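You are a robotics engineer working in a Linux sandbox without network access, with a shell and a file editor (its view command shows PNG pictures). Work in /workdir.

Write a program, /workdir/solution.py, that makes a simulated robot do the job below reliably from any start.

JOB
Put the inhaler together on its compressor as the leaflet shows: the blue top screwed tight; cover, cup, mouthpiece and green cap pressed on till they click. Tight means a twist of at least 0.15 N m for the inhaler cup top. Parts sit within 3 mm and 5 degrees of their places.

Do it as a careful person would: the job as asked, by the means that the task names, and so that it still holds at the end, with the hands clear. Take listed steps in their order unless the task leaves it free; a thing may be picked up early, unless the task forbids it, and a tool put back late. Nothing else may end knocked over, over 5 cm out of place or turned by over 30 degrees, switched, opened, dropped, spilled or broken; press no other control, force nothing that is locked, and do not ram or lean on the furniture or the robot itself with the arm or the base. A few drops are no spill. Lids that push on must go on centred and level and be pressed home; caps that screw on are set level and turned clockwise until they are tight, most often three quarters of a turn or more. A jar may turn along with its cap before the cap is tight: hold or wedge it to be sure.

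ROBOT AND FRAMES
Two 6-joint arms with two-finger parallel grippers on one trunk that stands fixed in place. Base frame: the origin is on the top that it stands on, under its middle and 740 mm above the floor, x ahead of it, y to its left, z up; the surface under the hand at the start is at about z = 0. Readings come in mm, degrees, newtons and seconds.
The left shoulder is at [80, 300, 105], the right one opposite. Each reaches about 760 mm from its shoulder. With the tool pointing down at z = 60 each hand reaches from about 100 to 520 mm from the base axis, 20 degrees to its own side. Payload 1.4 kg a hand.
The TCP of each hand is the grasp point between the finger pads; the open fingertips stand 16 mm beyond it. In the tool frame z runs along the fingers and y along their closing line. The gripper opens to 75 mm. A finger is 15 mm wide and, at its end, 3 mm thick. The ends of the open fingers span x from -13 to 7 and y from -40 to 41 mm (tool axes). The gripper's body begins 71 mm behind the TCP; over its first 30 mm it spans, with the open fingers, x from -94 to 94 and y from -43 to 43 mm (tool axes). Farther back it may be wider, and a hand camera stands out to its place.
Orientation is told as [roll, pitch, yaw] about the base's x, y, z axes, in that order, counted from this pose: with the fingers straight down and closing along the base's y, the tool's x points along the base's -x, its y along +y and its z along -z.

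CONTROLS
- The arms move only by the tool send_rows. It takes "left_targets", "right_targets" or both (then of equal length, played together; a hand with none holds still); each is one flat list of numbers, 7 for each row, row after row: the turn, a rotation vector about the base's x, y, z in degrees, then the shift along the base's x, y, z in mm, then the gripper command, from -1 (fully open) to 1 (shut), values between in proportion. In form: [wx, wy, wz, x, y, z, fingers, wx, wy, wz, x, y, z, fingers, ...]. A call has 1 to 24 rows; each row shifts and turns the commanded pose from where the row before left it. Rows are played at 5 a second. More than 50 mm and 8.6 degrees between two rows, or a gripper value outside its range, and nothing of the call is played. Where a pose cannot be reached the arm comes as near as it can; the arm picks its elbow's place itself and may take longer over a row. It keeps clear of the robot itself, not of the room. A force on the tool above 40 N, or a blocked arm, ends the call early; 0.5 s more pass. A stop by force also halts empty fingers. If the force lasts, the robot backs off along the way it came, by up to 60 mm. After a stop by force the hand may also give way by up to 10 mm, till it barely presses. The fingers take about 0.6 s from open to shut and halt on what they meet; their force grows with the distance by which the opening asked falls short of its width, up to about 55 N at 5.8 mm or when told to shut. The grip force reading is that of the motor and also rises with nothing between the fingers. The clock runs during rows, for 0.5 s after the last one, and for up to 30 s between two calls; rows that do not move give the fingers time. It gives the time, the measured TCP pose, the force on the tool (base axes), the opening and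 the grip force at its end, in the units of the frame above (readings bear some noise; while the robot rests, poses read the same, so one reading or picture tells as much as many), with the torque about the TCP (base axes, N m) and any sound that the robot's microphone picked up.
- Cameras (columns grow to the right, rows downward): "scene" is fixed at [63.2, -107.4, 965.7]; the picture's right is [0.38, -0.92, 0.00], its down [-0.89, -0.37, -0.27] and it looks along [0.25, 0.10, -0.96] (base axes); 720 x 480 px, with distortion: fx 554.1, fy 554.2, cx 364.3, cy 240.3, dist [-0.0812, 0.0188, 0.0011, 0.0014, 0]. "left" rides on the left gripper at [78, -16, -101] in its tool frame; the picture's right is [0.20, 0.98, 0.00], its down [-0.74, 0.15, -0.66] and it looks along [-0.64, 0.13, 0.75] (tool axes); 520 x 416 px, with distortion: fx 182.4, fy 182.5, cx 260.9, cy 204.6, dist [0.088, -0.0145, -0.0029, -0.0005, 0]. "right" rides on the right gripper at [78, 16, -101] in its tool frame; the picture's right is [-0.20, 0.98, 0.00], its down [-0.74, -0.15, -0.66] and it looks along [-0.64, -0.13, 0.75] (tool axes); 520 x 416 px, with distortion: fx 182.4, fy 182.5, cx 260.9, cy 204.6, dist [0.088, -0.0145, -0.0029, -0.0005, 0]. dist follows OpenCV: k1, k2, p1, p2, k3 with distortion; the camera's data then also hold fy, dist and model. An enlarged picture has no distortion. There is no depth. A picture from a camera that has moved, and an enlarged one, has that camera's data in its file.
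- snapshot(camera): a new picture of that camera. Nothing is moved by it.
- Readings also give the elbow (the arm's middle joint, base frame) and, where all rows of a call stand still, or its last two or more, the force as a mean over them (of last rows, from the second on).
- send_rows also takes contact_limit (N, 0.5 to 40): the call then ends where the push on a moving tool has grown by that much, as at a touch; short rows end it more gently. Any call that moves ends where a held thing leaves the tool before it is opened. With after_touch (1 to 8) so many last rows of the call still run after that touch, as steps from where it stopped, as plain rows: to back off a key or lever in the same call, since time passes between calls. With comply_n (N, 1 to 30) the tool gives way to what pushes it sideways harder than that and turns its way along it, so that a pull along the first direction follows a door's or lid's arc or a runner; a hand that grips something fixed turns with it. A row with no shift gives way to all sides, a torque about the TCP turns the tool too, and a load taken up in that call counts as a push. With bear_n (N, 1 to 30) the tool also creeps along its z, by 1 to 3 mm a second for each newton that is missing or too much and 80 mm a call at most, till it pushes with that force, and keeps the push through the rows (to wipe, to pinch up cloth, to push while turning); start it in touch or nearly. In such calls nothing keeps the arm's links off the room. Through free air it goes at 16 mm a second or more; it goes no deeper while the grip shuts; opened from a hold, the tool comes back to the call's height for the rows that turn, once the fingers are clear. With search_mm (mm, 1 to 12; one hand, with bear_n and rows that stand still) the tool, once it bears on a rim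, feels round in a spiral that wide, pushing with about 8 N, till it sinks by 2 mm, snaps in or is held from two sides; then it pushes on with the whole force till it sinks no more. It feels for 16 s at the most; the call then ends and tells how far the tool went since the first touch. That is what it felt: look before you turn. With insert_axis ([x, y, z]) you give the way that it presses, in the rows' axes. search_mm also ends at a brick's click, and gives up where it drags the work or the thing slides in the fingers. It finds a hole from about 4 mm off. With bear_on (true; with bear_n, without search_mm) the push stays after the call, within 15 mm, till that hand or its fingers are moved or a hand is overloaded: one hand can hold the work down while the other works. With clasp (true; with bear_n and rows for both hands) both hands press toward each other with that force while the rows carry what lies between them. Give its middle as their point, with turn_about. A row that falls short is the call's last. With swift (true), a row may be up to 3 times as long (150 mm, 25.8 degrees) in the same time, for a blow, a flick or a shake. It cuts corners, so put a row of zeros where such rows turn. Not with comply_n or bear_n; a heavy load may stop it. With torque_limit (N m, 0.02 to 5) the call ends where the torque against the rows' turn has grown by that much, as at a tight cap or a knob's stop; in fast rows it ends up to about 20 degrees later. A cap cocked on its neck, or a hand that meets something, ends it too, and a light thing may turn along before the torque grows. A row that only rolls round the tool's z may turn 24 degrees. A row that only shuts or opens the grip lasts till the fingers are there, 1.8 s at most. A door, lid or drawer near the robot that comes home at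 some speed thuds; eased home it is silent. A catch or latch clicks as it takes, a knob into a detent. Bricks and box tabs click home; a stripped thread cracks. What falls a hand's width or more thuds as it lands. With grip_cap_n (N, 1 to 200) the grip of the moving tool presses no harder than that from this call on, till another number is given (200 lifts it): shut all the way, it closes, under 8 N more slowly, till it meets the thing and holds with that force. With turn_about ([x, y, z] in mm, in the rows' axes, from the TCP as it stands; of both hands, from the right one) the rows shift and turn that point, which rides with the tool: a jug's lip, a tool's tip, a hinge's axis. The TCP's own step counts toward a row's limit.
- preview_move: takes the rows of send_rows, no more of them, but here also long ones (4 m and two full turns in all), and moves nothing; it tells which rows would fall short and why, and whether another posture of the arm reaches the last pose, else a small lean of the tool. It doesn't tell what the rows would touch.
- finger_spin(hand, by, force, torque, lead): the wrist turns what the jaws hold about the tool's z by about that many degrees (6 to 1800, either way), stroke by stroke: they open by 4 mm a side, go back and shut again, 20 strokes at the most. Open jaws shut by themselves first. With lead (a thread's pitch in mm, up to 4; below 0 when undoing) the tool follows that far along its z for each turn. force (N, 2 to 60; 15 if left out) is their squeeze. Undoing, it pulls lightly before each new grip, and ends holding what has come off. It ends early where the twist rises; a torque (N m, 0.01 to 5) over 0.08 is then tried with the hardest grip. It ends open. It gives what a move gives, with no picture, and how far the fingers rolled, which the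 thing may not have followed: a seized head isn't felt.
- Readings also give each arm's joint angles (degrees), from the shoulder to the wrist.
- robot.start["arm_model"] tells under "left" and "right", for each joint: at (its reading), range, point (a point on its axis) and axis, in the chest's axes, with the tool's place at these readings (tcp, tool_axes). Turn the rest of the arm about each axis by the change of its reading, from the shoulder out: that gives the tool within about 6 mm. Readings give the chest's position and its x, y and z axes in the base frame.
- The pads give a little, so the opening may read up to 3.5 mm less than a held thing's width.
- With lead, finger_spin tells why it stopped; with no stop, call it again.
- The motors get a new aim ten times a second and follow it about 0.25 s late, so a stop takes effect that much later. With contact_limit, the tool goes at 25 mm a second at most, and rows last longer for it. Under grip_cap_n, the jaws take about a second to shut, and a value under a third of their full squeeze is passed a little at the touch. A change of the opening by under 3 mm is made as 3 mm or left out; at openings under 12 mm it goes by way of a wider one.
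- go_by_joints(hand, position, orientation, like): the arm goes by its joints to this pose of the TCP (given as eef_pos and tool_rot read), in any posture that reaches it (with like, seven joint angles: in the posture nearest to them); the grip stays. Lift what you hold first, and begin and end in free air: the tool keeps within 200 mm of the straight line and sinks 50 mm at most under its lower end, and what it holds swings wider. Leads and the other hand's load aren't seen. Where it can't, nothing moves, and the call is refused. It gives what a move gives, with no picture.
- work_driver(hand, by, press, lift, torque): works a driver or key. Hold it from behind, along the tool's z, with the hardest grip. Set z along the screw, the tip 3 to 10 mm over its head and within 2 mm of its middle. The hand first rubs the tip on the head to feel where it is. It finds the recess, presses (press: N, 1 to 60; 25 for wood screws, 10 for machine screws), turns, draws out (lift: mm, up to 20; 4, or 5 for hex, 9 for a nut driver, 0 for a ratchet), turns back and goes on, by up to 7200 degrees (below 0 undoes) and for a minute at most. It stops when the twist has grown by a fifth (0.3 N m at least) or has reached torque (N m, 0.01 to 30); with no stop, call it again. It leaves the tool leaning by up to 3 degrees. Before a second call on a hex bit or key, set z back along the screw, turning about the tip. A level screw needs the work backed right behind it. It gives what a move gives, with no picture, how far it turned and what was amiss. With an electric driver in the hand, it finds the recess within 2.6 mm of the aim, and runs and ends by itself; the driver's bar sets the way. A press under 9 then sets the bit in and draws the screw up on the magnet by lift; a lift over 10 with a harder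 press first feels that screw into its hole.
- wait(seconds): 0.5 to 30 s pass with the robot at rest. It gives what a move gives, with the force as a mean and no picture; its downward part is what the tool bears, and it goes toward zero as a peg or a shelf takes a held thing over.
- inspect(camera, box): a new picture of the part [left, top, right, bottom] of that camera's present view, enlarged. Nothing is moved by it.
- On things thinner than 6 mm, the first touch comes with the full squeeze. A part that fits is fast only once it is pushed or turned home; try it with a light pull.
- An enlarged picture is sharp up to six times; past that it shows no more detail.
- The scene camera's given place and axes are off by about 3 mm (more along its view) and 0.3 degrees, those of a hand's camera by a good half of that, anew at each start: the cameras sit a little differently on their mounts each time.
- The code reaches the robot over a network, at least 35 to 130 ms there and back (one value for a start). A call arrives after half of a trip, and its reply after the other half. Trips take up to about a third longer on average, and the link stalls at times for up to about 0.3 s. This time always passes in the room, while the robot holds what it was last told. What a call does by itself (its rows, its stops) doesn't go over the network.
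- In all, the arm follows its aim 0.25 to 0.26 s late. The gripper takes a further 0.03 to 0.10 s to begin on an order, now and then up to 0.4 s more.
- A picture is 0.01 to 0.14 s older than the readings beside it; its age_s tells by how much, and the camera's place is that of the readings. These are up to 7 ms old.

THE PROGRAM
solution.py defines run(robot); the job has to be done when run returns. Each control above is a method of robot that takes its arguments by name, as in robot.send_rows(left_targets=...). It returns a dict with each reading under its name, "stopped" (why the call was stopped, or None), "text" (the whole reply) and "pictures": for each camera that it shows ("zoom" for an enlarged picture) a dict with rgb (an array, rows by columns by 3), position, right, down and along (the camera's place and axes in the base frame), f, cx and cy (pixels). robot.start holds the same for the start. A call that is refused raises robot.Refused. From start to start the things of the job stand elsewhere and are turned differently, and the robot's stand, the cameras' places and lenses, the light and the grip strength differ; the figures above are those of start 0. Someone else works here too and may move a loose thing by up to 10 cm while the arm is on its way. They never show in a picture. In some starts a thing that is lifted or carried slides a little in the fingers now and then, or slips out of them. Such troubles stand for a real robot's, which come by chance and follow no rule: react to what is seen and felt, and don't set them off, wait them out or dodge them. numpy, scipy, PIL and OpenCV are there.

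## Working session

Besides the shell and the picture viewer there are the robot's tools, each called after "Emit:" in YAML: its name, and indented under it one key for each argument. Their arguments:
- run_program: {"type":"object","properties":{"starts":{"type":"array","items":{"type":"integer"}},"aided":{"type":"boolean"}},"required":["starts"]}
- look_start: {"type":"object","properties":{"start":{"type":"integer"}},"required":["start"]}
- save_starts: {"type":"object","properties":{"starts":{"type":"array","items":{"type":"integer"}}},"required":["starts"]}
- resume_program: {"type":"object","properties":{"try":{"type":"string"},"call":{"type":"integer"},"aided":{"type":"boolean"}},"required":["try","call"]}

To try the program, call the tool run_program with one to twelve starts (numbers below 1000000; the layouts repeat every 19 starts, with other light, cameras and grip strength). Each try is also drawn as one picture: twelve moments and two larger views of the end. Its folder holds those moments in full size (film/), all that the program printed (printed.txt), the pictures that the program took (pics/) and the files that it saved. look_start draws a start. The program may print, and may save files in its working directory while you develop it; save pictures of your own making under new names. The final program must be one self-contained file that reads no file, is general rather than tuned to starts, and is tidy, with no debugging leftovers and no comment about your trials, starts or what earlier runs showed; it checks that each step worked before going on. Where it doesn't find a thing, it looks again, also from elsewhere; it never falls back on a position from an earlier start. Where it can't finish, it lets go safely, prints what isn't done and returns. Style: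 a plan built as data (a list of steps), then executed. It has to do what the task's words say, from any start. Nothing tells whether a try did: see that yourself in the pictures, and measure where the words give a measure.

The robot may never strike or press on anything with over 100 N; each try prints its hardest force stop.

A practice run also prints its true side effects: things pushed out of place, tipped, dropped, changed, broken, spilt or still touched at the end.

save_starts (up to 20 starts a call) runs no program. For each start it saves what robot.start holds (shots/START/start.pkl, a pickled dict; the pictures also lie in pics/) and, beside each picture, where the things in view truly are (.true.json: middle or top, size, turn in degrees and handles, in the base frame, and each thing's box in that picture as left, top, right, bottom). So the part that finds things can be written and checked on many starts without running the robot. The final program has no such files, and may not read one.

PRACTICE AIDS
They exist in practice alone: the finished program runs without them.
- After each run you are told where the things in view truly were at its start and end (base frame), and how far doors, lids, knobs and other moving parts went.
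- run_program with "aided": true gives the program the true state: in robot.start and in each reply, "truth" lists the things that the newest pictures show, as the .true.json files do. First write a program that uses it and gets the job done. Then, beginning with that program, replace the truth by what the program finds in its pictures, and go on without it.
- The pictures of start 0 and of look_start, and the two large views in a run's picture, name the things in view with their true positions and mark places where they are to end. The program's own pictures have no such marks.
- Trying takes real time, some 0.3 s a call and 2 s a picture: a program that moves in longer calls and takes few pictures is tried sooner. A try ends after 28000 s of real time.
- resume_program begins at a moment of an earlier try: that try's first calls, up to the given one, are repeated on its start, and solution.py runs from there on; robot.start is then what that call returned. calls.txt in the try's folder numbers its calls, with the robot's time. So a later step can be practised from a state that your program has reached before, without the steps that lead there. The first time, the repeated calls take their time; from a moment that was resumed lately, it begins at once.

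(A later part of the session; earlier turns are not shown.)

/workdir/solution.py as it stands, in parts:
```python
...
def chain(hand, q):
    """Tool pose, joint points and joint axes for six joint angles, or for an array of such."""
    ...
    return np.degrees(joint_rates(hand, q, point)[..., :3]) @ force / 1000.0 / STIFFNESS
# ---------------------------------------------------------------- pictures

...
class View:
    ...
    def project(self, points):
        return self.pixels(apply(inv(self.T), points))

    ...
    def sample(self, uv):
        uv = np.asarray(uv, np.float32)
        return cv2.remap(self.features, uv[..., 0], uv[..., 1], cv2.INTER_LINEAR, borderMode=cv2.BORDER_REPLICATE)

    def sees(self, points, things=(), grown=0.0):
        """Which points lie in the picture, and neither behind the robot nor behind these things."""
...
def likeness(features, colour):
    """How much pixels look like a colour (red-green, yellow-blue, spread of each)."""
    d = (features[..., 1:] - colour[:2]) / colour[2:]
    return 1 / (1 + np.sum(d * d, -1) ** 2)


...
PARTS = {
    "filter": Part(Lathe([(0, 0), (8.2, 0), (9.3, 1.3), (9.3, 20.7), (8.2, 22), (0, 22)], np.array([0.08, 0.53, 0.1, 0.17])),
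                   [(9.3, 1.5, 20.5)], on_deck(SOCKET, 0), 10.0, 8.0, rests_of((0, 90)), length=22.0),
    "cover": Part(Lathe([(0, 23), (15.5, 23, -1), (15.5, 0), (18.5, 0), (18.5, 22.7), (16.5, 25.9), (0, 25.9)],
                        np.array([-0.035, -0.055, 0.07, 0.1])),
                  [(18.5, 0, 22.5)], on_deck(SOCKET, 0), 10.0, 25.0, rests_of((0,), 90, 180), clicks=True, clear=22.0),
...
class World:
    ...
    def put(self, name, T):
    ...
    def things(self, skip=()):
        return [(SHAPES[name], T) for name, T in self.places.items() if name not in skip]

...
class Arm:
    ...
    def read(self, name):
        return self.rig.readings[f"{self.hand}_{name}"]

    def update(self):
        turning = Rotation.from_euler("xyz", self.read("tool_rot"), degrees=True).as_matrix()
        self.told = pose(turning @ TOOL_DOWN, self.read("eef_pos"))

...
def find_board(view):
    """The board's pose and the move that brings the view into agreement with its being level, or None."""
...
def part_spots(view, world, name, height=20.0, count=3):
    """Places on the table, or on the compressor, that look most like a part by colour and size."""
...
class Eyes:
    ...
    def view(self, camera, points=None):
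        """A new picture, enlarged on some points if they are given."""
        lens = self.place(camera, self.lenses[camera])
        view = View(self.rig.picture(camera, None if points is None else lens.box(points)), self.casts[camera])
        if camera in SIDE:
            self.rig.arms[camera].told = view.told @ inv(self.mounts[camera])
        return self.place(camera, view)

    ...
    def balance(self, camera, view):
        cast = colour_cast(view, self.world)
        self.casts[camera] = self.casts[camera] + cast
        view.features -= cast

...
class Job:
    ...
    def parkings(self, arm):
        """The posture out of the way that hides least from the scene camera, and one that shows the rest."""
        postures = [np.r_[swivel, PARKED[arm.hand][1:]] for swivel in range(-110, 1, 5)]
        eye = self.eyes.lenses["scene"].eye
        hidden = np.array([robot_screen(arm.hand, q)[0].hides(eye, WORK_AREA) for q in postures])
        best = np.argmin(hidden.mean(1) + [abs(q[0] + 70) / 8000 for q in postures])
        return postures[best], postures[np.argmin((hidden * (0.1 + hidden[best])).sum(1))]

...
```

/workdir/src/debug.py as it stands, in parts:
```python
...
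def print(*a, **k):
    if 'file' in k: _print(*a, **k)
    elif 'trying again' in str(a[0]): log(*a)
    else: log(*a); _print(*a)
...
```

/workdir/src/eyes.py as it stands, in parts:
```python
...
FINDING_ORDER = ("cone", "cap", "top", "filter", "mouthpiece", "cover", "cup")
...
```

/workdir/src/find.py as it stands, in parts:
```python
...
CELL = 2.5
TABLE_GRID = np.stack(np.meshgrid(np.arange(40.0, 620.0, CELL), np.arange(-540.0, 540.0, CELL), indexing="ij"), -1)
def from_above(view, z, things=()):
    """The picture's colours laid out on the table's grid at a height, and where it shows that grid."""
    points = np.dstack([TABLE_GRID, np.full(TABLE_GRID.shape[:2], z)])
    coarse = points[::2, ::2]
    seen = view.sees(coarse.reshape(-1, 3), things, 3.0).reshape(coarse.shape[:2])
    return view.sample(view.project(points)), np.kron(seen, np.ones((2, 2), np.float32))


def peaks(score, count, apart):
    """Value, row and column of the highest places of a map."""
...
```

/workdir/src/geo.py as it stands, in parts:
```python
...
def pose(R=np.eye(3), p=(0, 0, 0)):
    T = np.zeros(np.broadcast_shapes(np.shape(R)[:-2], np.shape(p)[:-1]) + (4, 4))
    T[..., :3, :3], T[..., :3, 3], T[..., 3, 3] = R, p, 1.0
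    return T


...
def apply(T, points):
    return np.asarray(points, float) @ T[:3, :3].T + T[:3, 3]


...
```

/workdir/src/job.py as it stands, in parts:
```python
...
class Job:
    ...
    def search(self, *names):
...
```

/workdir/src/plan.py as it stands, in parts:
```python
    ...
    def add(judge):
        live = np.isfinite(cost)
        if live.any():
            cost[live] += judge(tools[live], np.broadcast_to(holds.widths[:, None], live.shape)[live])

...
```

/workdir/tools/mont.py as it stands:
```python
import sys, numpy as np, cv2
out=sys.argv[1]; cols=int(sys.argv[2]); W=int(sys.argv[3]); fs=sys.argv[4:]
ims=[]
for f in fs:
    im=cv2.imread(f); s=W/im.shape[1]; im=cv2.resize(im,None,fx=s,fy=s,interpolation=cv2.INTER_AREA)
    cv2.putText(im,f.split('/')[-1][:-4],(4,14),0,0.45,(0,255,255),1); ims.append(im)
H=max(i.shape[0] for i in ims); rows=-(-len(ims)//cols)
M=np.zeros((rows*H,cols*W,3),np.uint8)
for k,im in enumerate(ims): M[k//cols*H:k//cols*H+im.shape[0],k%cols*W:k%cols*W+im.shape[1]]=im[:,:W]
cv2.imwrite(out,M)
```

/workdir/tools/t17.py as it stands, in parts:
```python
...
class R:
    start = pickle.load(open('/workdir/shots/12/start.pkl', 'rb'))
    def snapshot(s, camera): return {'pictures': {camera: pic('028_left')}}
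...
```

```bash
cd /workdir && grep -h atpick runs/023_start*/log.txt | python -c "
import sys,re,numpy as np
r=np.array([re.search(r'atpick \[([^\]]*)\]',l).group(1).split() for l in sys.stdin],float)
print(len(r), 'xy', np.percentile(np.hypot(r[:,0],r[:,1]),[50,90,99]).round(1), 'z', np.percentile(r[:,2],[0,5,25,50,75,95,100]).round(1))"; awk '/DONE filter/{f=1} f' runs/023_start35/log.txt | cut -c1-200 | grep -vE "^\[[ 0-9.]*\]   (wide|close|above)|trying again" | head -60
```

```text
127 xy [0.6 0.8 2.9] z [-3.9 -1.5 -0.6  0.4  1.2  1.9  4.1]
[ 147.8] DONE filter real 180
[ 147.8] plan cover right final w 37.0 alpha 20 h 24 q [  78   35   79   66   90 -102] [ 39  12  95  60  74 -47] 2.0s
[ 154.3]  recognise cover 0.03 [185.3 119.2  21.3] tilt 29 dir 180 0.3s ov054 cover true [101.0, 134.0, 13.0] yaw -75.0 tilt 0 z [0.0, 26.0]
[ 154.3]  recognise cover 0.04 [185.6 119.3  21. ] tilt 28 dir 179 0.4s ov055 cover true [101.0, 134.0, 13.0] yaw -75.0 tilt 0 z [0.0, 26.0]
[ 169.2]  recognise cover 0.39 [ 40.5 223.3  18.5] tilt 90 dir 1 0.4s ov056 cover true [101.0, 134.0, 13.0] yaw -75.0 tilt 0 z [0.0, 26.0]
[ 169.2]  recognise cover 0.32 [218.9 529.7  18.6] tilt 90 dir -179 0.5s ov057 cover true [101.0, 134.0, 13.0] yaw -75.0 tilt 0 z [0.0, 26.0]
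[ 169.2]  recognise cover 0.25 [249.1 529.8  18.3] tilt 90 dir 179 0.4s ov058 cover true [101.0, 134.0, 13.0] yaw -75.0 tilt 0 z [0.0, 26.0]
[ 177.7]  recognise cover 0.25 [142.1 549.5  12.4] tilt 0 dir -119 0.7s ov059 cover true [101.0, 134.0, 13.0] yaw -75.0 tilt 0 z [0.0, 26.0]
[ 177.7]  recognise cover 0.39 [ 40.5 223.3  18.5] tilt 90 dir 1 0.8s ov060 cover true [101.0, 134.0, 13.0] yaw -75.0 tilt 0 z [0.0, 26.0]
[ 177.7]  recognise cover 0.30 [218.8 529.8  18.5] tilt 90 dir -180 0.6s ov061 cover true [101.0, 134.0, 13.0] yaw -75.0 tilt 0 z [0.0, 26.0]
[ 184.3]  recognise cover 0.20 [ 97.5 344.   13.4] tilt 0 dir -117 1.3s ov064 cover true [101.0, 134.0, 13.0] yaw -75.0 tilt 0 z [0.0, 26.0]
[ 184.3]  recognise cover 0.14 [384.7 527.   12.8] tilt 0 dir 171 0.3s ov065 cover true [101.0, 134.0, 13.0] yaw -75.0 tilt 0 z [0.0, 26.0]
[ 191.6]  recognise cover 0.16 [472.1 540.   13.3] tilt 0 dir 154 0.3s ov067 cover true [101.0, 134.0, 13.0] yaw -75.0 tilt 0 z [0.0, 26.0]
[ 191.6]  recognise cover 0.19 [217.3 533.1  13.7] tilt 0 dir 130 2.0s ov068 cover true [101.0, 134.0, 13.0] yaw -75.0 tilt 0 z [0.0, 26.0]
[ 191.6]  recognise cover 0.29 [304.8 539.8  13.6] tilt 0 dir -173 1.1s ov069 cover true [101.0, 134.0, 13.0] yaw -75.0 tilt 0 z [0.0, 26.0]
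[ 198.5]  recognise cover 0.14 [ 247.4 -312.9   20.4] tilt 0 dir 122 0.6s ov071 cover true [101.0, 134.0, 13.0] yaw -75.0 tilt 0 z [0.0, 26.0]
[ 198.5]  recognise cover 0.14 [517.9 -80.9  18.8] tilt 90 dir 94 0.4s ov072 cover true [101.0, 134.0, 13.0] yaw -75.0 tilt 0 z [0.0, 26.0]
[ 198.5]  recognise cover 0.10 [ 259.  -329.9   20.8] tilt 0 dir 126 0.6s ov073 cover true [101.0, 134.0, 13.0] yaw -75.0 tilt 0 z [0.0, 26.0]
[ 205.3]  recognise cover 0.31 [  61.8 -205.2   13.8] tilt 0 dir -102 0.5s ov075 cover true [101.0, 134.0, 13.0] yaw -75.0 tilt 0 z [0.0, 26.0]
[ 205.3]  recognise cover 0.04 [ 400.7 -307.4   21. ] tilt 0 dir -8 0.6s ov076 cover true [101.0, 134.0, 13.0] yaw -75.0 tilt 0 z [0.0, 26.0]
[ 205.3]  recognise cover 0.28 [  63.2 -211.9   12.4] tilt 0 dir 90 0.5s ov077 cover true [101.0, 134.0, 13.0] yaw -75.0 tilt 0 z [0.0, 26.0]
[ 222.0]  recognise cover 0.30 [  81.3 -358.7   12.6] tilt 0 dir -20 1.0s ov079 cover true [101.0, 134.0, 13.0] yaw -75.0 tilt 0 z [0.0, 26.0]
[ 222.0]  recognise cover 0.29 [ 240.  -286.    20.8] tilt 0 dir 39 0.8s ov080 cover true [101.0, 134.0, 13.0] yaw -75.0 tilt 0 z [0.0, 26.0]
[ 222.0]  recognise cover 0.18 [  85.5 -345.8   19. ] tilt 90 dir 87 1.1s ov081 cover true [101.0, 134.0, 13.0] yaw -75.0 tilt 0 z [0.0, 26.0]
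[ 229.6]  recognise cover 0.32 [ 253.2 -271.4   20.9] tilt 0 dir 63 0.7s ov083 cover true [101.0, 134.0, 13.0] yaw -75.0 tilt 0 z [0.0, 26.0]
[ 229.6]  recognise cover 0.12 [533.7 -60.   13.5] tilt 0 dir 25 0.6s ov084 cover true [101.0, 134.0, 13.0] yaw -75.0 tilt 0 z [0.0, 26.0]
[ 229.6]  recognise cover 0.11 [515.   12.   17.9] tilt 90 dir -85 0.4s ov085 cover true [101.0, 134.0, 13.0] yaw -75.0 tilt 0 z [0.0, 26.0]
[ 235.4]  recognise cover 0.38 [ 250.1 -269.8   26.3] tilt 90 dir 134 0.4s ov087 cover true [101.0, 134.0, 13.0] yaw -75.0 tilt 0 z [0.0, 26.0]
[ 235.4]  recognise cover 0.19 [523.5 -93.7  18.2] tilt 90 dir 102 0.2s ov088 cover true [101.0, 134.0, 13.0] yaw -75.0 tilt 0 z [0.0, 26.0]
[ 235.4]  recognise cover 0.19 [ 526.1 -260.2   18.3] tilt 90 dir 97 0.2s ov089 cover true [101.0, 134.0, 13.0] yaw -75.0 tilt 0 z [0.0, 26.0]
[ 241.4]  recognise cover 0.28 [ 72.4 207.3  18.3] tilt 90 dir -90 0.5s ov091 cover true [101.0, 134.0, 13.0] yaw -75.0 tilt 0 z [0.0, 26.0]
[ 241.4]  recognise cover 0.33 [ 82.5 187.6  12.3] tilt 0 dir 16 0.4s ov092 cover true [101.0, 134.0, 13.0] yaw -75.0 tilt 0 z [0.0, 26.0]
[ 241.4]  recognise cover 0.23 [ 62.9 230.1  11.6] tilt 0 dir -59 0.7s ov093 cover true [101.0, 134.0, 13.0] yaw -75.0 tilt 0 z [0.0, 26.0]
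[ 252.9] SETBACK not found: cover
[ 255.4]  recognise cover 0.40 [ 40.5 223.3  18.5] tilt 90 dir 1 0.6s ov094 cover true [101.0, 134.0, 13.0] yaw -75.0 tilt 0 z [0.0, 26.0]
[ 255.4]  recognise cover 0.34 [218.8 529.7  18.5] tilt 90 dir -180 0.4s ov095 cover true [101.0, 134.0, 13.0] yaw -75.0 tilt 0 z [0.0, 26.0]
[ 255.4]  recognise cover 0.22 [553.1 528.6  18.7] tilt 90 dir -179 0.6s ov096 cover true [101.0, 134.0, 13.0] yaw -75.0 tilt 0 z [0.0, 26.0]
[ 264.0]  recognise cover 0.24 [142.8 552.9  12.4] tilt 0 dir -122 0.4s ov097 cover true [101.0, 134.0, 13.0] yaw -75.0 tilt 0 z [0.0, 26.0]
[ 264.0]  recognise cover 0.38 [ 40.5 223.3  18.5] tilt 90 dir 1 0.4s ov098 cover true [101.0, 134.0, 13.0] yaw -75.0 tilt 0 z [0.0, 26.0]
[ 264.0]  recognise cover 0.30 [218.8 529.7  18.5] tilt 90 dir -180 0.4s ov099 cover true [101.0, 134.0, 13.0] yaw -75.0 tilt 0 z [0.0, 26.0]
[ 270.9]  recognise cover 0.31 [ 74.7 375.2  19.4] tilt 90 dir -1 0.6s ov102 cover true [101.0, 134.0, 13.0] yaw -75.0 tilt 0 z [0.0, 26.0]
[ 270.9]  recognise cover 0.28 [373.7 523.1  12.5] tilt 0 dir -59 0.3s ov103 cover true [101.0, 134.0, 13.0] yaw -75.0 tilt 0 z [0.0, 26.0]
[ 270.9]  recognise cover 0.17 [402.9 526.4  13.2] tilt 0 dir 43 0.3s ov104 cover true [101.0, 134.0, 13.0] yaw -75.0 tilt 0 z [0.0, 26.0]
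[ 278.2]  recognise cover 0.16 [444.2 532.1  13. ] tilt 0 dir 21 0.3s ov106 cover true [101.0, 134.0, 13.0] yaw -75.0 tilt 0 z [0.0, 26.0]
[ 278.2]  recognise cover 0.19 [241.7 533.3  14.3] tilt 0 dir 91 0.6s ov107 cover true [101.0, 134.0, 13.0] yaw -75.0 tilt 0 z [0.0, 26.0]
[ 278.2]  recognise cover 0.33 [309.1 535.6  13.3] tilt 0 dir -166 0.4s ov108 cover true [101.0, 134.0, 13.0] yaw -75.0 tilt 0 z [0.0, 26.0]
[ 285.1]  recognise cover 0.14 [ 237.1 -319.8   21.4] tilt 0 dir -98 0.5s ov110 cover true [101.0, 134.0, 13.0] yaw -75.0 tilt 0 z [0.0, 26.0]
[ 285.1]  recognise cover 0.13 [517.9 -81.2  18.5] tilt 90 dir -85 0.3s ov111 cover true [101.0, 134.0, 13.0] yaw -75.0 tilt 0 z [0.0, 26.0]
[ 285.1]  recognise cover 0.09 [ 261.9 -328.9   20.8] tilt 0 dir 88 0.6s ov112 cover true [101.0, 134.0, 13.0] yaw -75.0 tilt 0 z [0.0, 26.0]
[ 291.6]  recognise cover 0.29 [  60.7 -206.7   13.5] tilt 0 dir -105 0.6s ov114 cover true [101.0, 134.0, 13.0] yaw -75.0 tilt 0 z [0.0, 26.0]
[ 291.6]  recognise cover 0.04 [ 399.9 -307.6   20.9] tilt 0 dir 10 0.6s ov115 cover true [101.0, 134.0, 13.0] yaw -75.0 tilt 0 z [0.0, 26.0]
[ 291.6]  recognise cover 0.29 [  60.6 -211.3   12.2] tilt 0 dir -136 0.5s ov116 cover true [101.0, 134.0, 13.0] yaw -75.0 tilt 0 z [0.0, 26.0]
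[ 307.9]  recognise cover 0.27 [  78.6 -358.9   12.3] tilt 0 dir -40 0.8s ov118 cover true [101.0, 134.0, 13.0] yaw -75.0 tilt 0 z [0.0, 26.0]
[ 307.9]  recognise cover 0.31 [ 239.6 -285.7   21. ] tilt 0 dir -147 0.4s ov119 cover true [101.0, 134.0, 13.0] yaw -75.0 tilt 0 z [0.0, 26.0]
[ 307.9]  recognise cover 0.18 [  85.2 -345.2   18.8] tilt 90 dir 88 0.7s ov120 cover true [101.0, 134.0, 13.0] yaw -75.0 tilt 0 z [0.0, 26.0]
[ 315.6]  recognise cover 0.31 [ 252.  -270.    20.9] tilt 0 dir 94 0.4s ov122 cover true [101.0, 134.0, 13.0] yaw -75.0 tilt 0 z [0.0, 26.0]
[ 315.6]  recognise cover 0.11 [525.5 -93.7  18.3] tilt 90 dir -69 0.6s ov123 cover true [101.0, 134.0, 13.0] yaw -75.0 tilt 0 z [0.0, 26.0]
[ 315.6]  recognise cover 0.12 [ 528.1 -255.7   19.6] tilt 90 dir 133 0.6s ov124 cover true [101.0, 134.0, 13.0] yaw -75.0 tilt 0 z [0.0, 26.0]
[ 321.2]  recognise cover 0.39 [ 252.5 -272.3   20.4] tilt 0 dir -22 0.4s ov126 cover true [101.0, 134.0, 13.0] yaw -75.0 tilt 0 z [0.0, 26.0]
[ 321.2]  recognise cover 0.10 [ 526.5 -255.    19.9] tilt 90 dir 128 0.2s ov127 cover true [101.0, 134.0, 13.0] yaw -75.0 tilt 0 z [0.0, 26.0]
```

```bash
cd /workdir && ls runs/023_start35/pics | grep -E "scene.png" | head -8; grep -n "recognise cover" runs/023_start35/log.txt | head -6 | cut -c1-160; python -c "
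import json;j=json.load(open('runs/023_start35/pics/000_scene.json'));print(j['position'],j['along'])"; f=$(ls runs/023_start35/pics/*scene.png | sed -n '2p;4p;5p' | tr '\n' ' '); ls runs/023_start35/pics/*scene.png | tail -2; python tools/mont.py /tmp/m.jpg 2 720 runs/023_start35/pics/000_scene.png $(ls runs/023_start35/pics/*scene.png | sed -n '2p') $(ls runs/023_start35/pics/*scene.png | tail -2)
```

```text
000_scene.png
007_scene.png
139_scene.png
147_scene.png
212_scene.png
220_scene.png
284_scene.png
292_scene.png
7:[  12.4]  recognise cover 0.39 [ 40.5 223.3  18.5] tilt 90 dir 1 1.0s ov007 cover true [190.0, 112.0, 19.0] yaw -84.0 tilt 21 z [-1.0, 38.0]
8:[  12.4]  recognise cover 0.70 [191.  119.4  16.6] tilt 20 dir 179 1.5s ov008 cover true [190.0, 112.0, 19.0] yaw -84.0 tilt 21 z [-1.0, 38.0]
80:[ 154.3]  recognise cover 0.03 [185.3 119.2  21.3] tilt 29 dir 180 0.3s ov054 cover true [101.0, 134.0, 13.0] yaw -75.0 tilt 0 z [0.0, 26.0]
81:[ 154.3]  recognise cover 0.04 [185.6 119.3  21. ] tilt 28 dir 179 0.4s ov055 cover true [101.0, 134.0, 13.0] yaw -75.0 tilt 0 z [0.0, 26.0]
82:[ 169.2]  recognise cover 0.39 [ 40.5 223.3  18.5] tilt 90 dir 1 0.4s ov056 cover true [101.0, 134.0, 13.0] yaw -75.0 tilt 0 z [0.0, 26.0]
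83:[ 169.2]  recognise cover 0.32 [218.9 529.7  18.6] tilt 90 dir -179 0.5s ov057 cover true [101.0, 134.0, 13.0] yaw -75.0 tilt 0 z [0.0, 26.0]
[68.0, -11.8, 1040.3] [0.2537, -0.0685, -0.9649]
runs/023_start35/pics/704_scene.png
runs/023_start35/pics/712_scene.png
```

View /tmp/m.jpg

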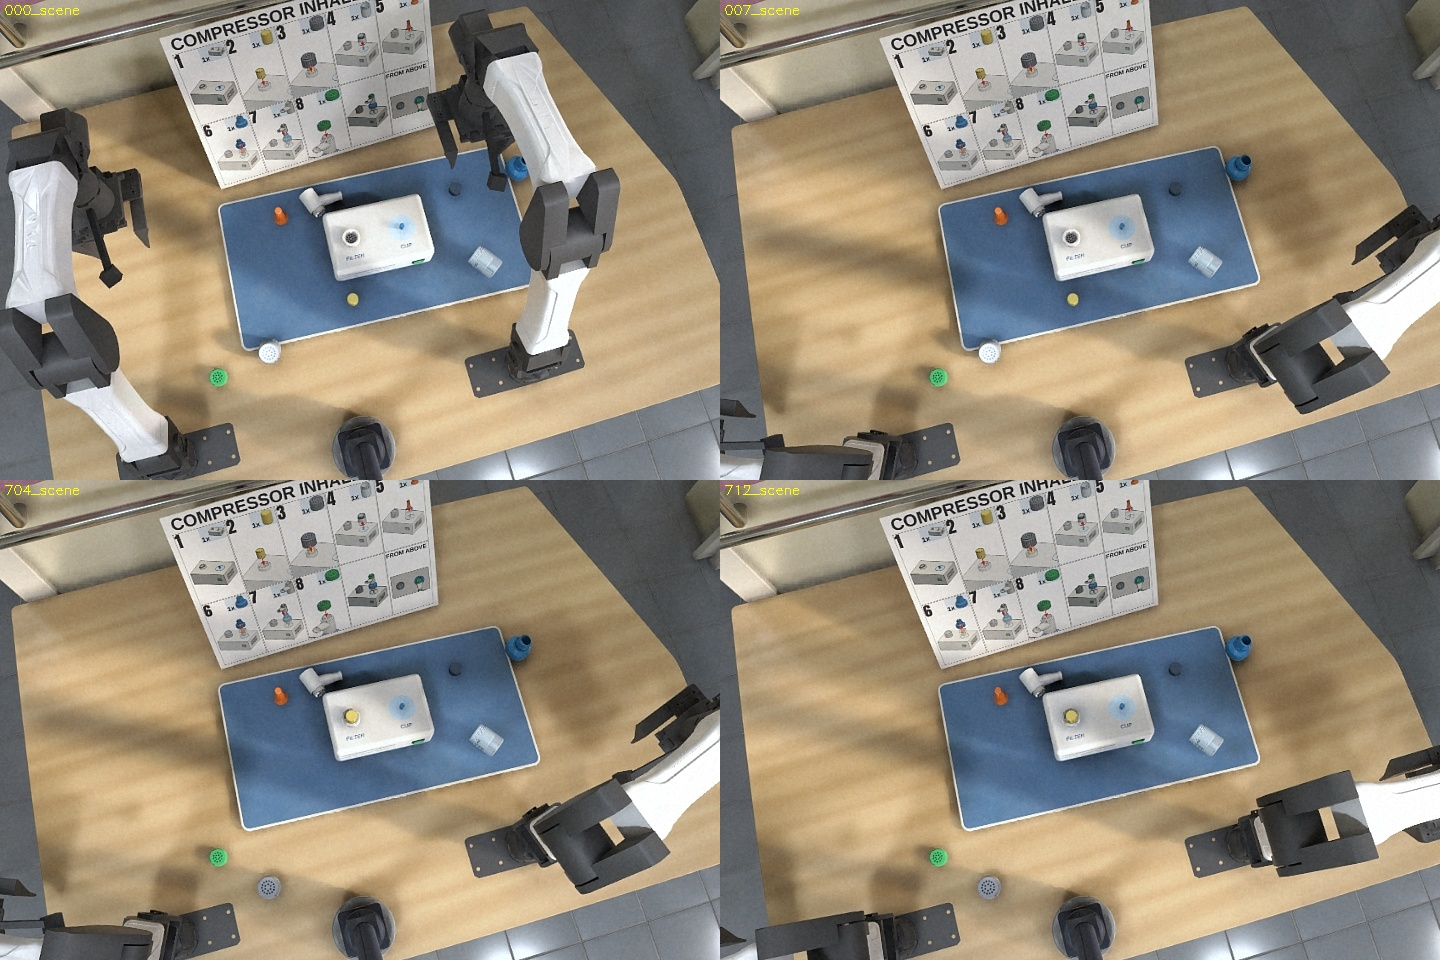

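```bash
cd /workdir && cat > tools/off.py <<'EOF'
"""helpers: load solution.py (no debug) and saved pictures of runs"""
import json, pickle, os, glob, re, sys, numpy as np, cv2
src = ''.join(open(f'/workdir/src/{n}.py').read() for n in 'geo vision models arm find plan eyes job'.split())
exec(compile(src, 'sol', 'exec'))
np.set_printoptions(precision=2, suppress=True, linewidth=200)
def pic(D, n):
    j = json.load(open(f'{D}/pics/{n}.json')); j['rgb'] = cv2.imread(f'{D}/pics/{n}.png')[..., ::-1].copy(); return j
class Still:
    def __init__(s, D, n=None):
        s.D, s.n = D, n; s.start = pickle.load(open('/workdir/shots/12/start.pkl', 'rb'))
        s.start['pictures'] = {c: pic(D, '000_' + c) for c in ('scene', 'left', 'right')}
    def snapshot(s, camera): return {'pictures': {camera: pic(s.D, s.n)}}
def parked_job(D, n):
    job = Job(Still(D, n))
    for arm in job.arms: arm.told = chain(arm.hand, job.parkings(arm)[0])[0]
    wide = job.eyes.view('scene'); found = find_board(wide); job.world.put('board', found[0]); job.eyes.lenses['scene'].T = wide.T = found[1] @ wide.T; job.eyes.balance('scene', wide)
    places = pickle.load(open(f'{D}/world.pkl', 'rb')); job.world.places.update(places)
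    return job, wide
EOF
cat > tools/t18.py <<'EOF'
exec(open('/workdir/tools/off.py').read())
job, wide = parked_job('runs/023_start35', '704_scene'); W = job.world
for p in ([101, 134, 20], [101,134,26], [112,134,20], [40,223,20], [219,530,20]):
    f = wide.sample(wide.project(np.array([[p]], float))); print(p, f, likeness(f, PARTS['cover'].shape.colour), wide.sees(np.array([p], float), W.things(skip=('board','peg','cover')), 3.0))
del W.places['cover']
print(np.array(part_spots(wide, W, 'cover', count=8)))
EOF
python tools/t18.py; ls runs/023_start35/pics | grep -c true
```

```text
[101, 134, 20] [[[-0.55 -0.04 -0.09]]] [[0.99]] [ True]
[101, 134, 26] [[[-0.49 -0.04 -0.08]]] [[1.]] [ True]
[112, 134, 20] [[[-0.41 -0.02 -0.09]]] [[0.99]] [ True]
[40, 223, 20] [[[-0.9  -0.03 -0.04]]] [[1.]] [ True]
[219, 530, 20] [[[-0.8  -0.03 -0.05]]] [[1.]] [ True]
[[ 62.5 235.   20. ]
 [220.  537.5  20. ]
 [262.5 537.5  20. ]
 [525.  537.5  20. ]
 [312.5 537.5  20. ]
 [440.  537.5  20. ]
 [485.  535.   20. ]
 [380.  537.5  20. ]]
0
```

```bash
cd /workdir && cat > tools/t19.py <<'EOF'
exec(open('/workdir/tools/off.py').read())
def spots2(view, world, name, height=20.0, count=8, k=0.8):
    part = PARTS[name]
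    colours, seen = from_above(view, height, world.things(skip=("board", "peg", name)))
    size = k * max(band[0] for band in part.bands) / CELL
    alike = cv2.GaussianBlur(np.float32(likeness(colours, part.shape.colour) * seen), (0, 0), size)
    xx, xy, yy = (cv2.Sobel(alike, -1, 2 - n, n) * size ** 2 / 4 for n in range(3))
    roundness = -(xx + yy) / 2 - np.hypot((xx - yy) / 2, xy)
    return [(v, np.array([*TABLE_GRID[i, j], height])) for v, i, j in peaks(roundness, count, 16)]
cases = [('runs/023_start35', '704_scene')] + [(D, '007_scene') for D in sorted(glob.glob('runs/02[23]_start*') + glob.glob('runs/018_start*')) if os.path.exists(D + '/pics/007_scene.png') and os.path.exists(D + '/world.pkl')]
seen_starts = set()
for D, n in cases:
    if (D[-7:], n) in seen_starts: continue
    seen_starts.add((D[-7:], n))
    job, wide = parked_job(D, n); W = job.world; true = dict(W.places)
    if n == '704_scene': true['cover'] = pose(p=(101, 134, 0)); true.pop('filter')
    for p in PARTS: W.places.pop(p, None)
    out = []
    for p in FINDING_ORDER:
        if p not in true: continue
        c = apply(true[p], PARTS[p].shape.centre)
        rank = lambda S: next((i for i, s in enumerate(S) if np.linalg.norm((s - c)[:2]) < 28), 9)
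        S = spots2(wide, W, p); r = rank([s for _, s in S])
        out.append(f"{p[:3]} {rank(part_spots(wide, W, p, count=8))}/{r} {S[min(r,7)][0]:.2f}|{S[1 if r == 0 else 0][0]:.2f}")
        W.places[p] = true[p]
    print(D[-7:], '  '.join(out), flush=True)
EOF
python tools/t19.py
```

```text
start35 con 0/0 0.21|0.00  cap 0/0 0.31|0.01  top 0/0 0.29|0.02  mou 0/0 0.24|0.16  cov 9/0 0.32|0.20  cup 0/0 0.26|0.17
start21 con 0/0 0.21|0.01  cap 9/9 0.00|0.01  top 0/0 0.30|0.01  fil 0/0 0.28|0.03  mou 0/0 0.24|0.22  cov 0/0 0.32|0.19  cup 0/0 0.23|0.16
start22 con 0/0 0.24|0.01  cap 0/0 0.31|0.01  top 0/0 0.27|0.02  fil 0/0 0.28|0.04  mou 1/0 0.22|0.20  cov 1/0 0.32|0.23  cup 0/0 0.23|0.18
start24 con 0/0 0.21|0.01  cap 0/0 0.31|0.01  top 0/0 0.30|0.02  fil 0/0 0.26|0.04  mou 0/1 0.23|0.23  cov 1/0 0.32|0.19  cup 0/0 0.26|0.16
start27 con 0/0 0.20|0.01  cap 0/0 0.33|0.01  top 0/0 0.27|0.02  fil 0/0 0.29|0.04  mou 1/0 0.24|0.22  cov 1/0 0.28|0.25  cup 0/1 0.22|0.23
start28 con 0/0 0.20|0.01  cap 0/0 0.32|0.01  top 0/0 0.27|0.02  fil 0/0 0.30|0.04  mou 0/0 0.24|0.18  cov 0/0 0.29|0.14  cup 0/0 0.21|0.12
start29 con 0/0 0.18|0.01  cap 0/0 0.31|0.00  top 0/0 0.28|0.02  fil 0/0 0.28|0.03  mou 1/0 0.24|0.16  cov 0/0 0.31|0.19  cup 0/0 0.20|0.17
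start31 con 0/0 0.22|0.00  cap 0/0 0.32|0.00  top 0/0 0.29|0.02  fil 0/0 0.21|0.04  mou 2/1 0.23|0.30  cov 2/0 0.33|0.18  cup 0/0 0.22|0.16
start33 con 0/0 0.21|0.01  cap 0/0 0.33|0.00  top 0/0 0.31|0.02  fil 0/0 0.22|0.03  mou 0/0 0.25|0.17  cov 2/0 0.31|0.22  cup 0/0 0.24|0.16
start34 con 0/0 0.13|0.01  cap 0/0 0.32|0.01  top 0/0 0.29|0.02  fil 0/0 0.20|0.04  mou 0/1 0.24|0.26  cov 1/0 0.30|0.19  cup 0/0 0.21|0.14
start35 con 0/0 0.21|0.01  cap 0/0 0.31|0.01  top 0/0 0.28|0.02  fil 0/0 0.29|0.03  mou 0/1 0.24|0.26  cov 1/0 0.32|0.20  cup 0/0 0.26|0.17
start36 con 0/0 0.19|0.01  cap 0/0 0.31|0.00  top 0/0 0.30|0.03  fil 0/0 0.29|0.03  mou 0/0 0.23|0.17  cov 2/0 0.34|0.19  cup 2/0 0.24|0.18
start37 con 0/0 0.20|0.01  cap 0/0 0.32|0.01  top 0/0 0.28|0.02  fil 0/0 0.30|0.03  mou 0/0 0.23|0.16  cov 2/0 0.30|0.20  cup 0/0 0.24|0.16
start39 con 0/0 0.21|0.01  cap 0/0 0.32|0.01  top 0/0 0.28|0.01  fil 0/0 0.30|0.04  mou 0/0 0.23|0.19  cov 0/0 0.31|0.20  cup 0/0 0.24|0.18
```

```bash
cd /workdir && awk '/DONE cup/{f=1} f' runs/023_start37/log.txt | cut -c1-200 | grep -vE "trying again" | head -40
```

```text
[ 299.3] DONE cup real 438
[ 299.3] plan cone right final w 12.0 alpha 30 h 49 q [ 18  31  80  61  61 -69] [57 37 53 62 93  6] 1.1s
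[ 309.9]   wide r ok sup 0.83 n 163 [ 2.3  2.3 -5.3] [-0.6 -0.2  0.7] err [  0.4   0.3  -0.2  -2.    0.3   0.8 -18.5  -3.8  -1.6] ov077
[ 309.9]  recognise cone 0.71 [ 442.3 -122.    28.5] tilt 0 dir -49 0.3s ov078 cone true [450.0, -122.0, 31.0] yaw 92.0 tilt 0 z [8.0, 54.0]
[ 314.6]   atpick [0.5 0.4 1. ] F [0.4 1.  0.4]
[ 319.7]   grip cone sup 0.55/0.54 n 126 [-1.6 -2.8  4.8] [ 0.8 -2.6 -0.3] op 11.0 9.3 ov079
[ 319.7] plan cone right via [320. -30.   8.] tilt 0 w 12.0 alpha 27 h 54 q [ 18  31  75  66  61 -70] [ 39  16 100  48  68 -48] 7.4s
[ 326.3]   wide r ok sup 0.87 n 104 [-1.2  1.6 -2.1] [-0.1  0.2  0.1] err [  0.3   0.2  -0.3  -1.9   0.3   0.7 -18.4  -4.5  -1. ] ov080
[ 326.3]   grip cone sup 0.52/0.54 n 131 [-0.1  0.   0.3] [-0.2  0.2  0.1] op 11.0 9.3 ov081
[ 332.8] plan cone right final w 12.0 alpha 30 h 49 q [ 50  15 104  43 112  45] [58 38 53 62 93  6] 0.7s
[ 340.6]   wide r ok sup 0.57 n 227 [ 0.7 -4.6  0.5] [0.3 0.3 0.4] err [  0.5   0.5  -0.4  -2.    0.7   1.2 -19.2  -1.9  -0.7] ov082
[ 340.6]  recognise cone 0.73 [322.  -32.4  30.3] tilt 0 dir 154 0.2s ov083 cone true [328.0, -32.0, 31.0] yaw 93.0 tilt 0 z [8.0, 54.0]
[ 343.8]   atpick [0.4 0.7 0.9] F [0.2 0.3 2.6]
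[ 348.7]   grip cone sup 0.53/0.53 n 126 [-0.8 -1.2  2.2] [ 0.6 -3.  -0.3] op 10.8 16.7 ov084
[ 348.7] plan cone right via [420. -30.   8.] tilt 0 w 12.0 alpha 27 h 52 q [ 49  14 100  48 112  44] [ 38  31  80  49 105  34] 1.7s
[ 354.6]   wide r ok sup 0.83 n 64 [ 1.1 -0.4 -1.2] [ 0.  -0.2 -0.4] err [  0.6   0.4  -0.4  -1.8   0.5   0.9 -19.1  -1.7  -0.5] ov085
[ 354.6]   grip cone sup 0.52/0.52 n 128 [-0.1 -0.   0.6] [-0.1  0.4  0.1] op 10.8 16.8 ov086
[ 361.4] plan cone right final w 12.0 alpha 30 h 49 q [ 39  29  85  44 108  34] [57 37 54 61 93  5] 0.5s
[ 364.3]   wide r ok sup 0.76 n 104 [-0.4  1.5 -0.2] [-0.1  0.1 -0.1] err [  0.5   0.3  -0.4  -1.9   0.5   0.8 -19.3  -2.4  -0.6] ov087
[ 364.3]  recognise cone 0.72 [419.  -29.2  30.1] tilt 0 dir 75 0.2s ov088 cone true [426.0, -28.0, 31.0] yaw 93.0 tilt 0 z [8.0, 54.0]
[ 370.4]   atpick [0.3 0.  1.6] F [-0.2 -0.6  0.6]
[ 375.3]   grip cone sup 0.50/0.50 n 128 [-1.  -1.6  1.8] [ 0.1 -2.4  0. ] op 10.8 19.0 ov089
[ 375.3] plan cone right via [230. -10.   8.] tilt 0 w 12.0 alpha 28 h 52 q [ 39  29  79  50 108  35] [ 63  10 108  50 114  59] 2.0s
[ 382.0]   wide r ok sup 0.67 n 231 [-0.  -0.3  1.1] [-0.1 -0.1  0.1] err [  0.5   0.3  -0.3  -2.    0.4   0.8 -19.2  -2.2  -1.2] ov090
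[ 382.0]   grip cone sup 0.48/0.48 n 132 [ 0.   0.  -0.4] [-0.  -0.4  0. ] op 10.8 18.6 ov091
[ 388.6] plan cone right final w 12.0 alpha 30 h 49 q [ 64  14 104  58 119  78] [57 37 54 62 93  5] 0.6s
[ 392.4]   wide r ok sup 0.61 n 263 [-0.6 -1.4  0.3] [ 0.  -0.1  0.3] err [  0.4   0.4  -0.4  -2.    0.4   1.  -19.2  -1.3  -1. ] ov092
[ 392.4]  recognise cone 0.73 [228.7 -10.6  30.7] tilt 0 dir 169 0.3s ov093 cone true [235.0, -10.0, 31.0] yaw 94.0 tilt 0 z [8.0, 54.0]
[ 397.0]   atpick [-0.2  0.5  0. ] F [ 0.4 -0.2 -1.3]
[ 402.1]   grip cone sup 0.50/0.51 n 122 [-0.9 -1.2  1.2] [ 0.3 -2.8 -0.1] op 10.8 21.4 ov094
[ 402.1] SETBACK out of the right arm's reach
[ 405.6] plan cone right via [420. -30.   8.] tilt 0 w 12.0 alpha 27 h 50 q [ 65  12 100  63 119  77] [ 39  34  75  56 111  50] 2.8s
[ 412.2]   wide r ok sup 0.82 n 67 [ 0.8 -0.3 -1.4] [ 0.  -0.2 -0.4] err [  0.4   0.3  -0.4  -1.9   0.2   0.6 -19.1  -1.   -0.8] ov095
[ 412.2]   grip cone sup 0.49/0.50 n 124 [-0.1 -0.3  0.4] [ 0.2  0.5 -0.1] op 10.8 21.2 ov096
[ 418.8] plan cone right final w 12.0 alpha 30 h 49 q [ 40  33  78  53 114  51] [57 37 54 61 93  6] 0.5s
[ 421.7]   wide r ok sup 0.70 n 121 [-0.5  1.7 -0.2] [-0.1  0.2 -0.1] err [  0.3   0.2  -0.4  -2.    0.3   0.5 -19.7  -1.7  -1.1] ov097
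[ 421.7]  recognise cone 0.73 [418.3 -28.3  30.3] tilt 0 dir 72 0.2s ov098 cone true [425.0, -27.0, 31.0] yaw 93.0 tilt 0 z [8.0, 54.0]
[ 437.1]   atpick [-0.9  1.5  1.5] F [ 1.3  1.4 -0.3]
[ 442.1]   grip cone sup 0.51/0.51 n 122 [-1.  -0.7  0.8] [ 0.2 -2.2 -0.1] op 10.8 21.0 ov099
[ 442.1] plan cone right via [420. -30.   8.] tilt 0 w 12.0 alpha 28 h 51 q [ 41  33  73  59 115  51] [ 39  34  75  56 112  51] 1.7s
```

```bash
cd /workdir && awk '/DONE top/{f=1} f' runs/023_start32/log.txt | cut -c1-215 | grep -vE "trying again|   (wide|close|above|grip|trim|push)" | head -64
```

```text
[ 645.1] DONE top real 899
[ 645.1] plan mouthpiece right via [ 292.9 -170.    22.4] tilt 90 w 28.9 alpha 100 h 6 q [  8  23 100  57  78  56] [ 21  19 107  63  82  22] 14.7s
[ 645.1]  route 3 2.5s
[ 676.7]  recognise mouthpiece 0.11 [ 365.  -176.7   23.2] tilt 90 dir 133 2.4s ov120 mouthpiece true [353.0, -188.0, 21.0] yaw -140.0 tilt 90 z [2.0, 39.0]
[ 676.7]  recognise mouthpiece 0.12 [ 365.  -176.8   23.5] tilt 90 dir 133 4.4s ov121 mouthpiece true [353.0, -188.0, 21.0] yaw -140.0 tilt 90 z [2.0, 39.0]
[ 688.7]  recognise mouthpiece 0.82 [ 364.  -175.8   22.6] tilt 91 dir 133 1.0s ov122 mouthpiece true [353.0, -188.0, 21.0] yaw -140.0 tilt 90 z [2.0, 39.0]
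[ 688.7] plan mouthpiece right final w 28.9 alpha 70 h 10 q [ 22   8 117  41 106  69] [ 19  12 120  39  20 101] 9.1s
[ 704.6]  recognise mouthpiece 0.12 [ 364.4 -176.    22.6] tilt 90 dir 132 3.0s ov124 mouthpiece true [353.0, -188.0, 21.0] yaw -140.0 tilt 90 z [2.0, 39.0]
[ 704.6]  recognise mouthpiece 0.11 [ 364.2 -175.7   23.5] tilt 90 dir 133 2.1s ov125 mouthpiece true [353.0, -188.0, 21.0] yaw -140.0 tilt 90 z [2.0, 39.0]
[ 716.0]  recognise mouthpiece 0.82 [ 364.  -175.8   22.6] tilt 91 dir 133 0.9s ov126 mouthpiece true [353.0, -188.0, 21.0] yaw -140.0 tilt 90 z [2.0, 39.0]
[ 716.0] plan mouthpiece right final w 28.9 alpha 70 h 10 q [ 21   9 117  40 107  68] [ 19  13 120  39  21 101] 10.0s
[ 732.1]  recognise mouthpiece 0.12 [ 364.2 -176.1   22.7] tilt 90 dir 132 1.7s ov128 mouthpiece true [353.0, -188.0, 21.0] yaw -140.0 tilt 90 z [2.0, 39.0]
[ 732.1]  recognise mouthpiece 0.11 [ 364.  -175.7   23.5] tilt 90 dir 133 1.5s ov129 mouthpiece true [353.0, -188.0, 21.0] yaw -140.0 tilt 90 z [2.0, 39.0]
[ 743.1]  recognise mouthpiece 0.82 [ 364.  -175.8   22.6] tilt 91 dir 133 1.1s ov130 mouthpiece true [353.0, -188.0, 21.0] yaw -140.0 tilt 90 z [2.0, 39.0]
[ 743.1] plan mouthpiece right via [ 286.2 -186.2   22.4] tilt 90 w 28.9 alpha 110 h 3 q [ 4 30 94 64 71 50] [  7  14 117  58  72  51] 9.5s
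[ 760.2]  recognise mouthpiece 0.11 [ 365.8 -176.7   23. ] tilt 90 dir 132 1.1s ov132 mouthpiece true [353.0, -188.0, 21.0] yaw -140.0 tilt 90 z [2.0, 39.0]
[ 760.2]  recognise mouthpiece 0.12 [ 365.8 -176.6   23.3] tilt 91 dir 132 5.6s ov133 mouthpiece true [353.0, -188.0, 21.0] yaw -140.0 tilt 90 z [2.0, 39.0]
[ 760.2] SETBACK the mouthpiece keeps eluding the hand
[ 774.0]  recognise mouthpiece 0.82 [ 364.  -175.8   22.7] tilt 91 dir 133 2.5s ov134 mouthpiece true [353.0, -188.0, 21.0] yaw -140.0 tilt 90 z [2.0, 39.0]
[ 774.0] plan mouthpiece right via [ 286.2 -186.2   22.4] tilt 90 w 28.9 alpha 100 h 0 q [  20   12  112   54   78 -113] [  29   -4  129   54   79 -106] 11.4s
[ 796.4]  recognise mouthpiece 0.11 [ 364.1 -176.2   23. ] tilt 91 dir 133 1.0s ov136 mouthpiece true [353.0, -188.0, 21.0] yaw -140.0 tilt 90 z [2.0, 39.0]
[ 796.4]  recognise mouthpiece 0.12 [ 364.1 -176.4   23.2] tilt 91 dir 133 1.8s ov137 mouthpiece true [353.0, -188.0, 21.0] yaw -140.0 tilt 90 z [2.0, 39.0]
[ 812.5]  recognise mouthpiece 0.82 [ 364.  -175.8   22.7] tilt 91 dir 133 2.9s ov138 mouthpiece true [353.0, -188.0, 21.0] yaw -140.0 tilt 90 z [2.0, 39.0]
[ 812.5] plan mouthpiece right final w 28.9 alpha 70 h 10 q [ 21   8 117  41 107  69] [ 19  12 120  38  21 102] 19.5s
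[ 828.9]  recognise mouthpiece 0.12 [ 364.3 -176.1   22.6] tilt 90 dir 132 1.0s ov140 mouthpiece true [353.0, -188.0, 21.0] yaw -140.0 tilt 90 z [2.0, 39.0]
[ 828.9]  recognise mouthpiece 0.12 [ 364.1 -175.8   23.4] tilt 90 dir 133 1.2s ov141 mouthpiece true [353.0, -188.0, 21.0] yaw -140.0 tilt 90 z [2.0, 39.0]
[ 840.0]  recognise mouthpiece 0.82 [ 364.  -175.8   22.6] tilt 91 dir 133 1.0s ov142 mouthpiece true [353.0, -188.0, 21.0] yaw -140.0 tilt 90 z [2.0, 39.0]
[ 840.0] plan mouthpiece right via [ 286.2 -186.2   22.4] tilt 90 w 28.9 alpha 110 h 3 q [ 4 30 94 64 71 50] [  8  14 118  58  72  51] 11.0s
[ 856.9]  recognise mouthpiece 0.11 [ 365.9 -176.7   23.1] tilt 90 dir 132 2.7s ov144 mouthpiece true [353.0, -188.0, 21.0] yaw -140.0 tilt 90 z [2.0, 39.0]
[ 856.9]  recognise mouthpiece 0.12 [ 365.8 -176.7   23.4] tilt 90 dir 132 2.2s ov145 mouthpiece true [353.0, -188.0, 21.0] yaw -140.0 tilt 90 z [2.0, 39.0]
[ 869.0]  recognise mouthpiece 0.82 [ 364.  -175.8   22.6] tilt 91 dir 133 1.0s ov146 mouthpiece true [353.0, -188.0, 21.0] yaw -140.0 tilt 90 z [2.0, 39.0]
[ 869.0] plan mouthpiece right via [ 286.2 -186.2   22.4] tilt 90 w 28.9 alpha 100 h 1 q [  23   24   96   71   84 -109] [  32   10  116   67   82 -102] 11.4s
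[ 891.6]  recognise mouthpiece 0.10 [ 363.9 -176.3   23.4] tilt 91 dir 133 1.5s ov148 mouthpiece true [353.0, -188.0, 21.0] yaw -140.0 tilt 90 z [2.0, 39.0]
[ 891.6]  recognise mouthpiece 0.11 [ 363.9 -176.2   23.5] tilt 91 dir 133 1.8s ov149 mouthpiece true [353.0, -188.0, 21.0] yaw -140.0 tilt 90 z [2.0, 39.0]
[ 891.6] SETBACK the mouthpiece keeps eluding the hand
[ 911.0]  recognise mouthpiece 0.83 [ 364.  -175.8   22.7] tilt 91 dir 133 1.4s ov150 mouthpiece true [353.0, -188.0, 21.0] yaw -140.0 tilt 90 z [2.0, 39.0]
[ 911.0] plan mouthpiece right final w 28.9 alpha 70 h 10 q [ 21   8 117  41 107  69] [ 19  12 120  38  21 102] 9.3s
[ 927.4]  recognise mouthpiece 0.11 [ 364.2 -175.7   23.4] tilt 90 dir 133 1.0s ov152 mouthpiece true [353.0, -188.0, 21.0] yaw -140.0 tilt 90 z [2.0, 39.0]
[ 927.4]  recognise mouthpiece 0.12 [ 364.2 -175.7   23.4] tilt 90 dir 133 1.3s ov153 mouthpiece true [353.0, -188.0, 21.0] yaw -140.0 tilt 90 z [2.0, 39.0]
[ 937.9]  recognise mouthpiece 0.82 [ 364.  -175.8   22.7] tilt 91 dir 133 1.9s ov154 mouthpiece true [353.0, -188.0, 21.0] yaw -140.0 tilt 90 z [2.0, 39.0]
[ 937.9] plan mouthpiece right via [ 286.2 -186.2   22.4] tilt 90 w 28.9 alpha 110 h 3 q [ 4 30 94 64 71 50] [  8  14 117  58  72  51] 10.8s
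[ 954.8]  recognise mouthpiece 0.12 [ 365.9 -176.7   23. ] tilt 90 dir 132 1.1s ov156 mouthpiece true [353.0, -188.0, 21.0] yaw -140.0 tilt 90 z [2.0, 39.0]
[ 954.8]  recognise mouthpiece 0.12 [ 365.7 -176.7   23.3] tilt 90 dir 132 2.2s ov157 mouthpiece true [353.0, -188.0, 21.0] yaw -140.0 tilt 90 z [2.0, 39.0]
[ 965.7]  recognise mouthpiece 0.82 [ 364.  -175.8   22.6] tilt 91 dir 133 0.9s ov158 mouthpiece true [353.0, -188.0, 21.0] yaw -140.0 tilt 90 z [2.0, 39.0]
[ 965.7] plan mouthpiece right via [ 286.2 -186.2   22.4] tilt 90 w 28.9 alpha 90 h -3 q [  24   10  117   48   88 -108] [ 35  -5 132  49  89 -99] 13.4s
[ 988.5]  recognise mouthpiece 0.10 [ 364.1 -176.3   23.1] tilt 91 dir 133 1.5s ov160 mouthpiece true [353.0, -188.0, 21.0] yaw -140.0 tilt 90 z [2.0, 39.0]
[ 988.5]  recognise mouthpiece 0.11 [ 364.3 -176.4   23.3] tilt 91 dir 133 1.6s ov161 mouthpiece true [353.0, -188.0, 21.0] yaw -140.0 tilt 90 z [2.0, 39.0]
[1005.4]  recognise mouthpiece 0.82 [ 364.  -175.8   22.7] tilt 91 dir 133 1.2s ov162 mouthpiece true [353.0, -188.0, 21.0] yaw -140.0 tilt 90 z [2.0, 39.0]
[1005.4] plan mouthpiece right final w 28.9 alpha 70 h 10 q [ 22   8 117  41 107  69] [ 19  12 121  37  21 103] 12.4s
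[1021.9]  recognise mouthpiece 0.12 [ 364.3 -176.2   22.5] tilt 90 dir 132 1.1s ov164 mouthpiece true [353.0, -188.0, 21.0] yaw -140.0 tilt 90 z [2.0, 39.0]
[1021.9]  recognise mouthpiece 0.12 [ 364.  -175.8   23.5] tilt 91 dir 132 1.3s ov165 mouthpiece true [353.0, -188.0, 21.0] yaw -140.0 tilt 90 z [2.0, 39.0]
[1021.9] SETBACK the mouthpiece keeps eluding the hand
[1037.1]  recognise mouthpiece 0.82 [ 364.  -175.8   22.7] tilt 91 dir 133 1.8s ov166 mouthpiece true [353.0, -188.0, 21.0] yaw -140.0 tilt 90 z [2.0, 39.0]
[1037.1] plan mouthpiece right via [ 292.9 -170.    22.4] tilt 90 w 45.7 alpha 90 h 23 q [ 21   7 119  34  83 -20] [ 28  -5 130  45  73 -60] 9.0s
[1055.3]  recognise mouthpiece 0.18 [ 364.8 -175.8   22.4] tilt 90 dir 133 1.0s ov168 mouthpiece true [353.0, -188.0, 21.0] yaw -140.0 tilt 90 z [2.0, 39.0]
[1055.3]  recognise mouthpiece 0.17 [ 364.3 -176.2   23.3] tilt 90 dir 133 1.6s ov169 mouthpiece true [353.0, -188.0, 21.0] yaw -140.0 tilt 90 z [2.0, 39.0]
[1067.0]  recognise mouthpiece 0.83 [ 364.  -175.8   22.6] tilt 90 dir 133 0.8s ov170 mouthpiece true [353.0, -188.0, 21.0] yaw -140.0 tilt 90 z [2.0, 39.0]
[1067.0] plan mouthpiece right via [270.  107.1  22.4] tilt 90 w 28.9 alpha 100 h -0 q [  19   13  111   54   78 -112] [ 64  44  65  61  90 -24] 10.0s
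[1088.4]  recognise mouthpiece 0.11 [ 363.7 -176.2   23.2] tilt 91 dir 133 1.2s ov172 mouthpiece true [353.0, -188.0, 21.0] yaw -140.0 tilt 90 z [2.0, 39.0]
[1088.4]  recognise mouthpiece 0.12 [ 363.7 -176.2   23.4] tilt 91 dir 133 1.3s ov173 mouthpiece true [353.0, -188.0, 21.0] yaw -140.0 tilt 90 z [2.0, 39.0]
[1104.8]  recognise mouthpiece 0.82 [ 364.  -175.8   22.6] tilt 91 dir 133 0.8s ov174 mouthpiece true [353.0, -188.0, 21.0] yaw -140.0 tilt 90 z [2.0, 39.0]
[1104.8] plan mouthpiece left final w 28.9 alpha 60 h 10 q [ 60  58  40  52 103   6] [28 26 92 65 31 83] 7.6s
[1125.3]  recognise mouthpiece 0.77 [ 365.2 -177.4   22.2] tilt 90 dir 133 0.9s ov176 mouthpiece true [353.0, -188.0, 21.0] yaw -140.0 tilt 90 z [2.0, 39.0]
[1143.2]   atpick [-2.1  2.8 -1.4] F [-2.   4.  -0.8]
```

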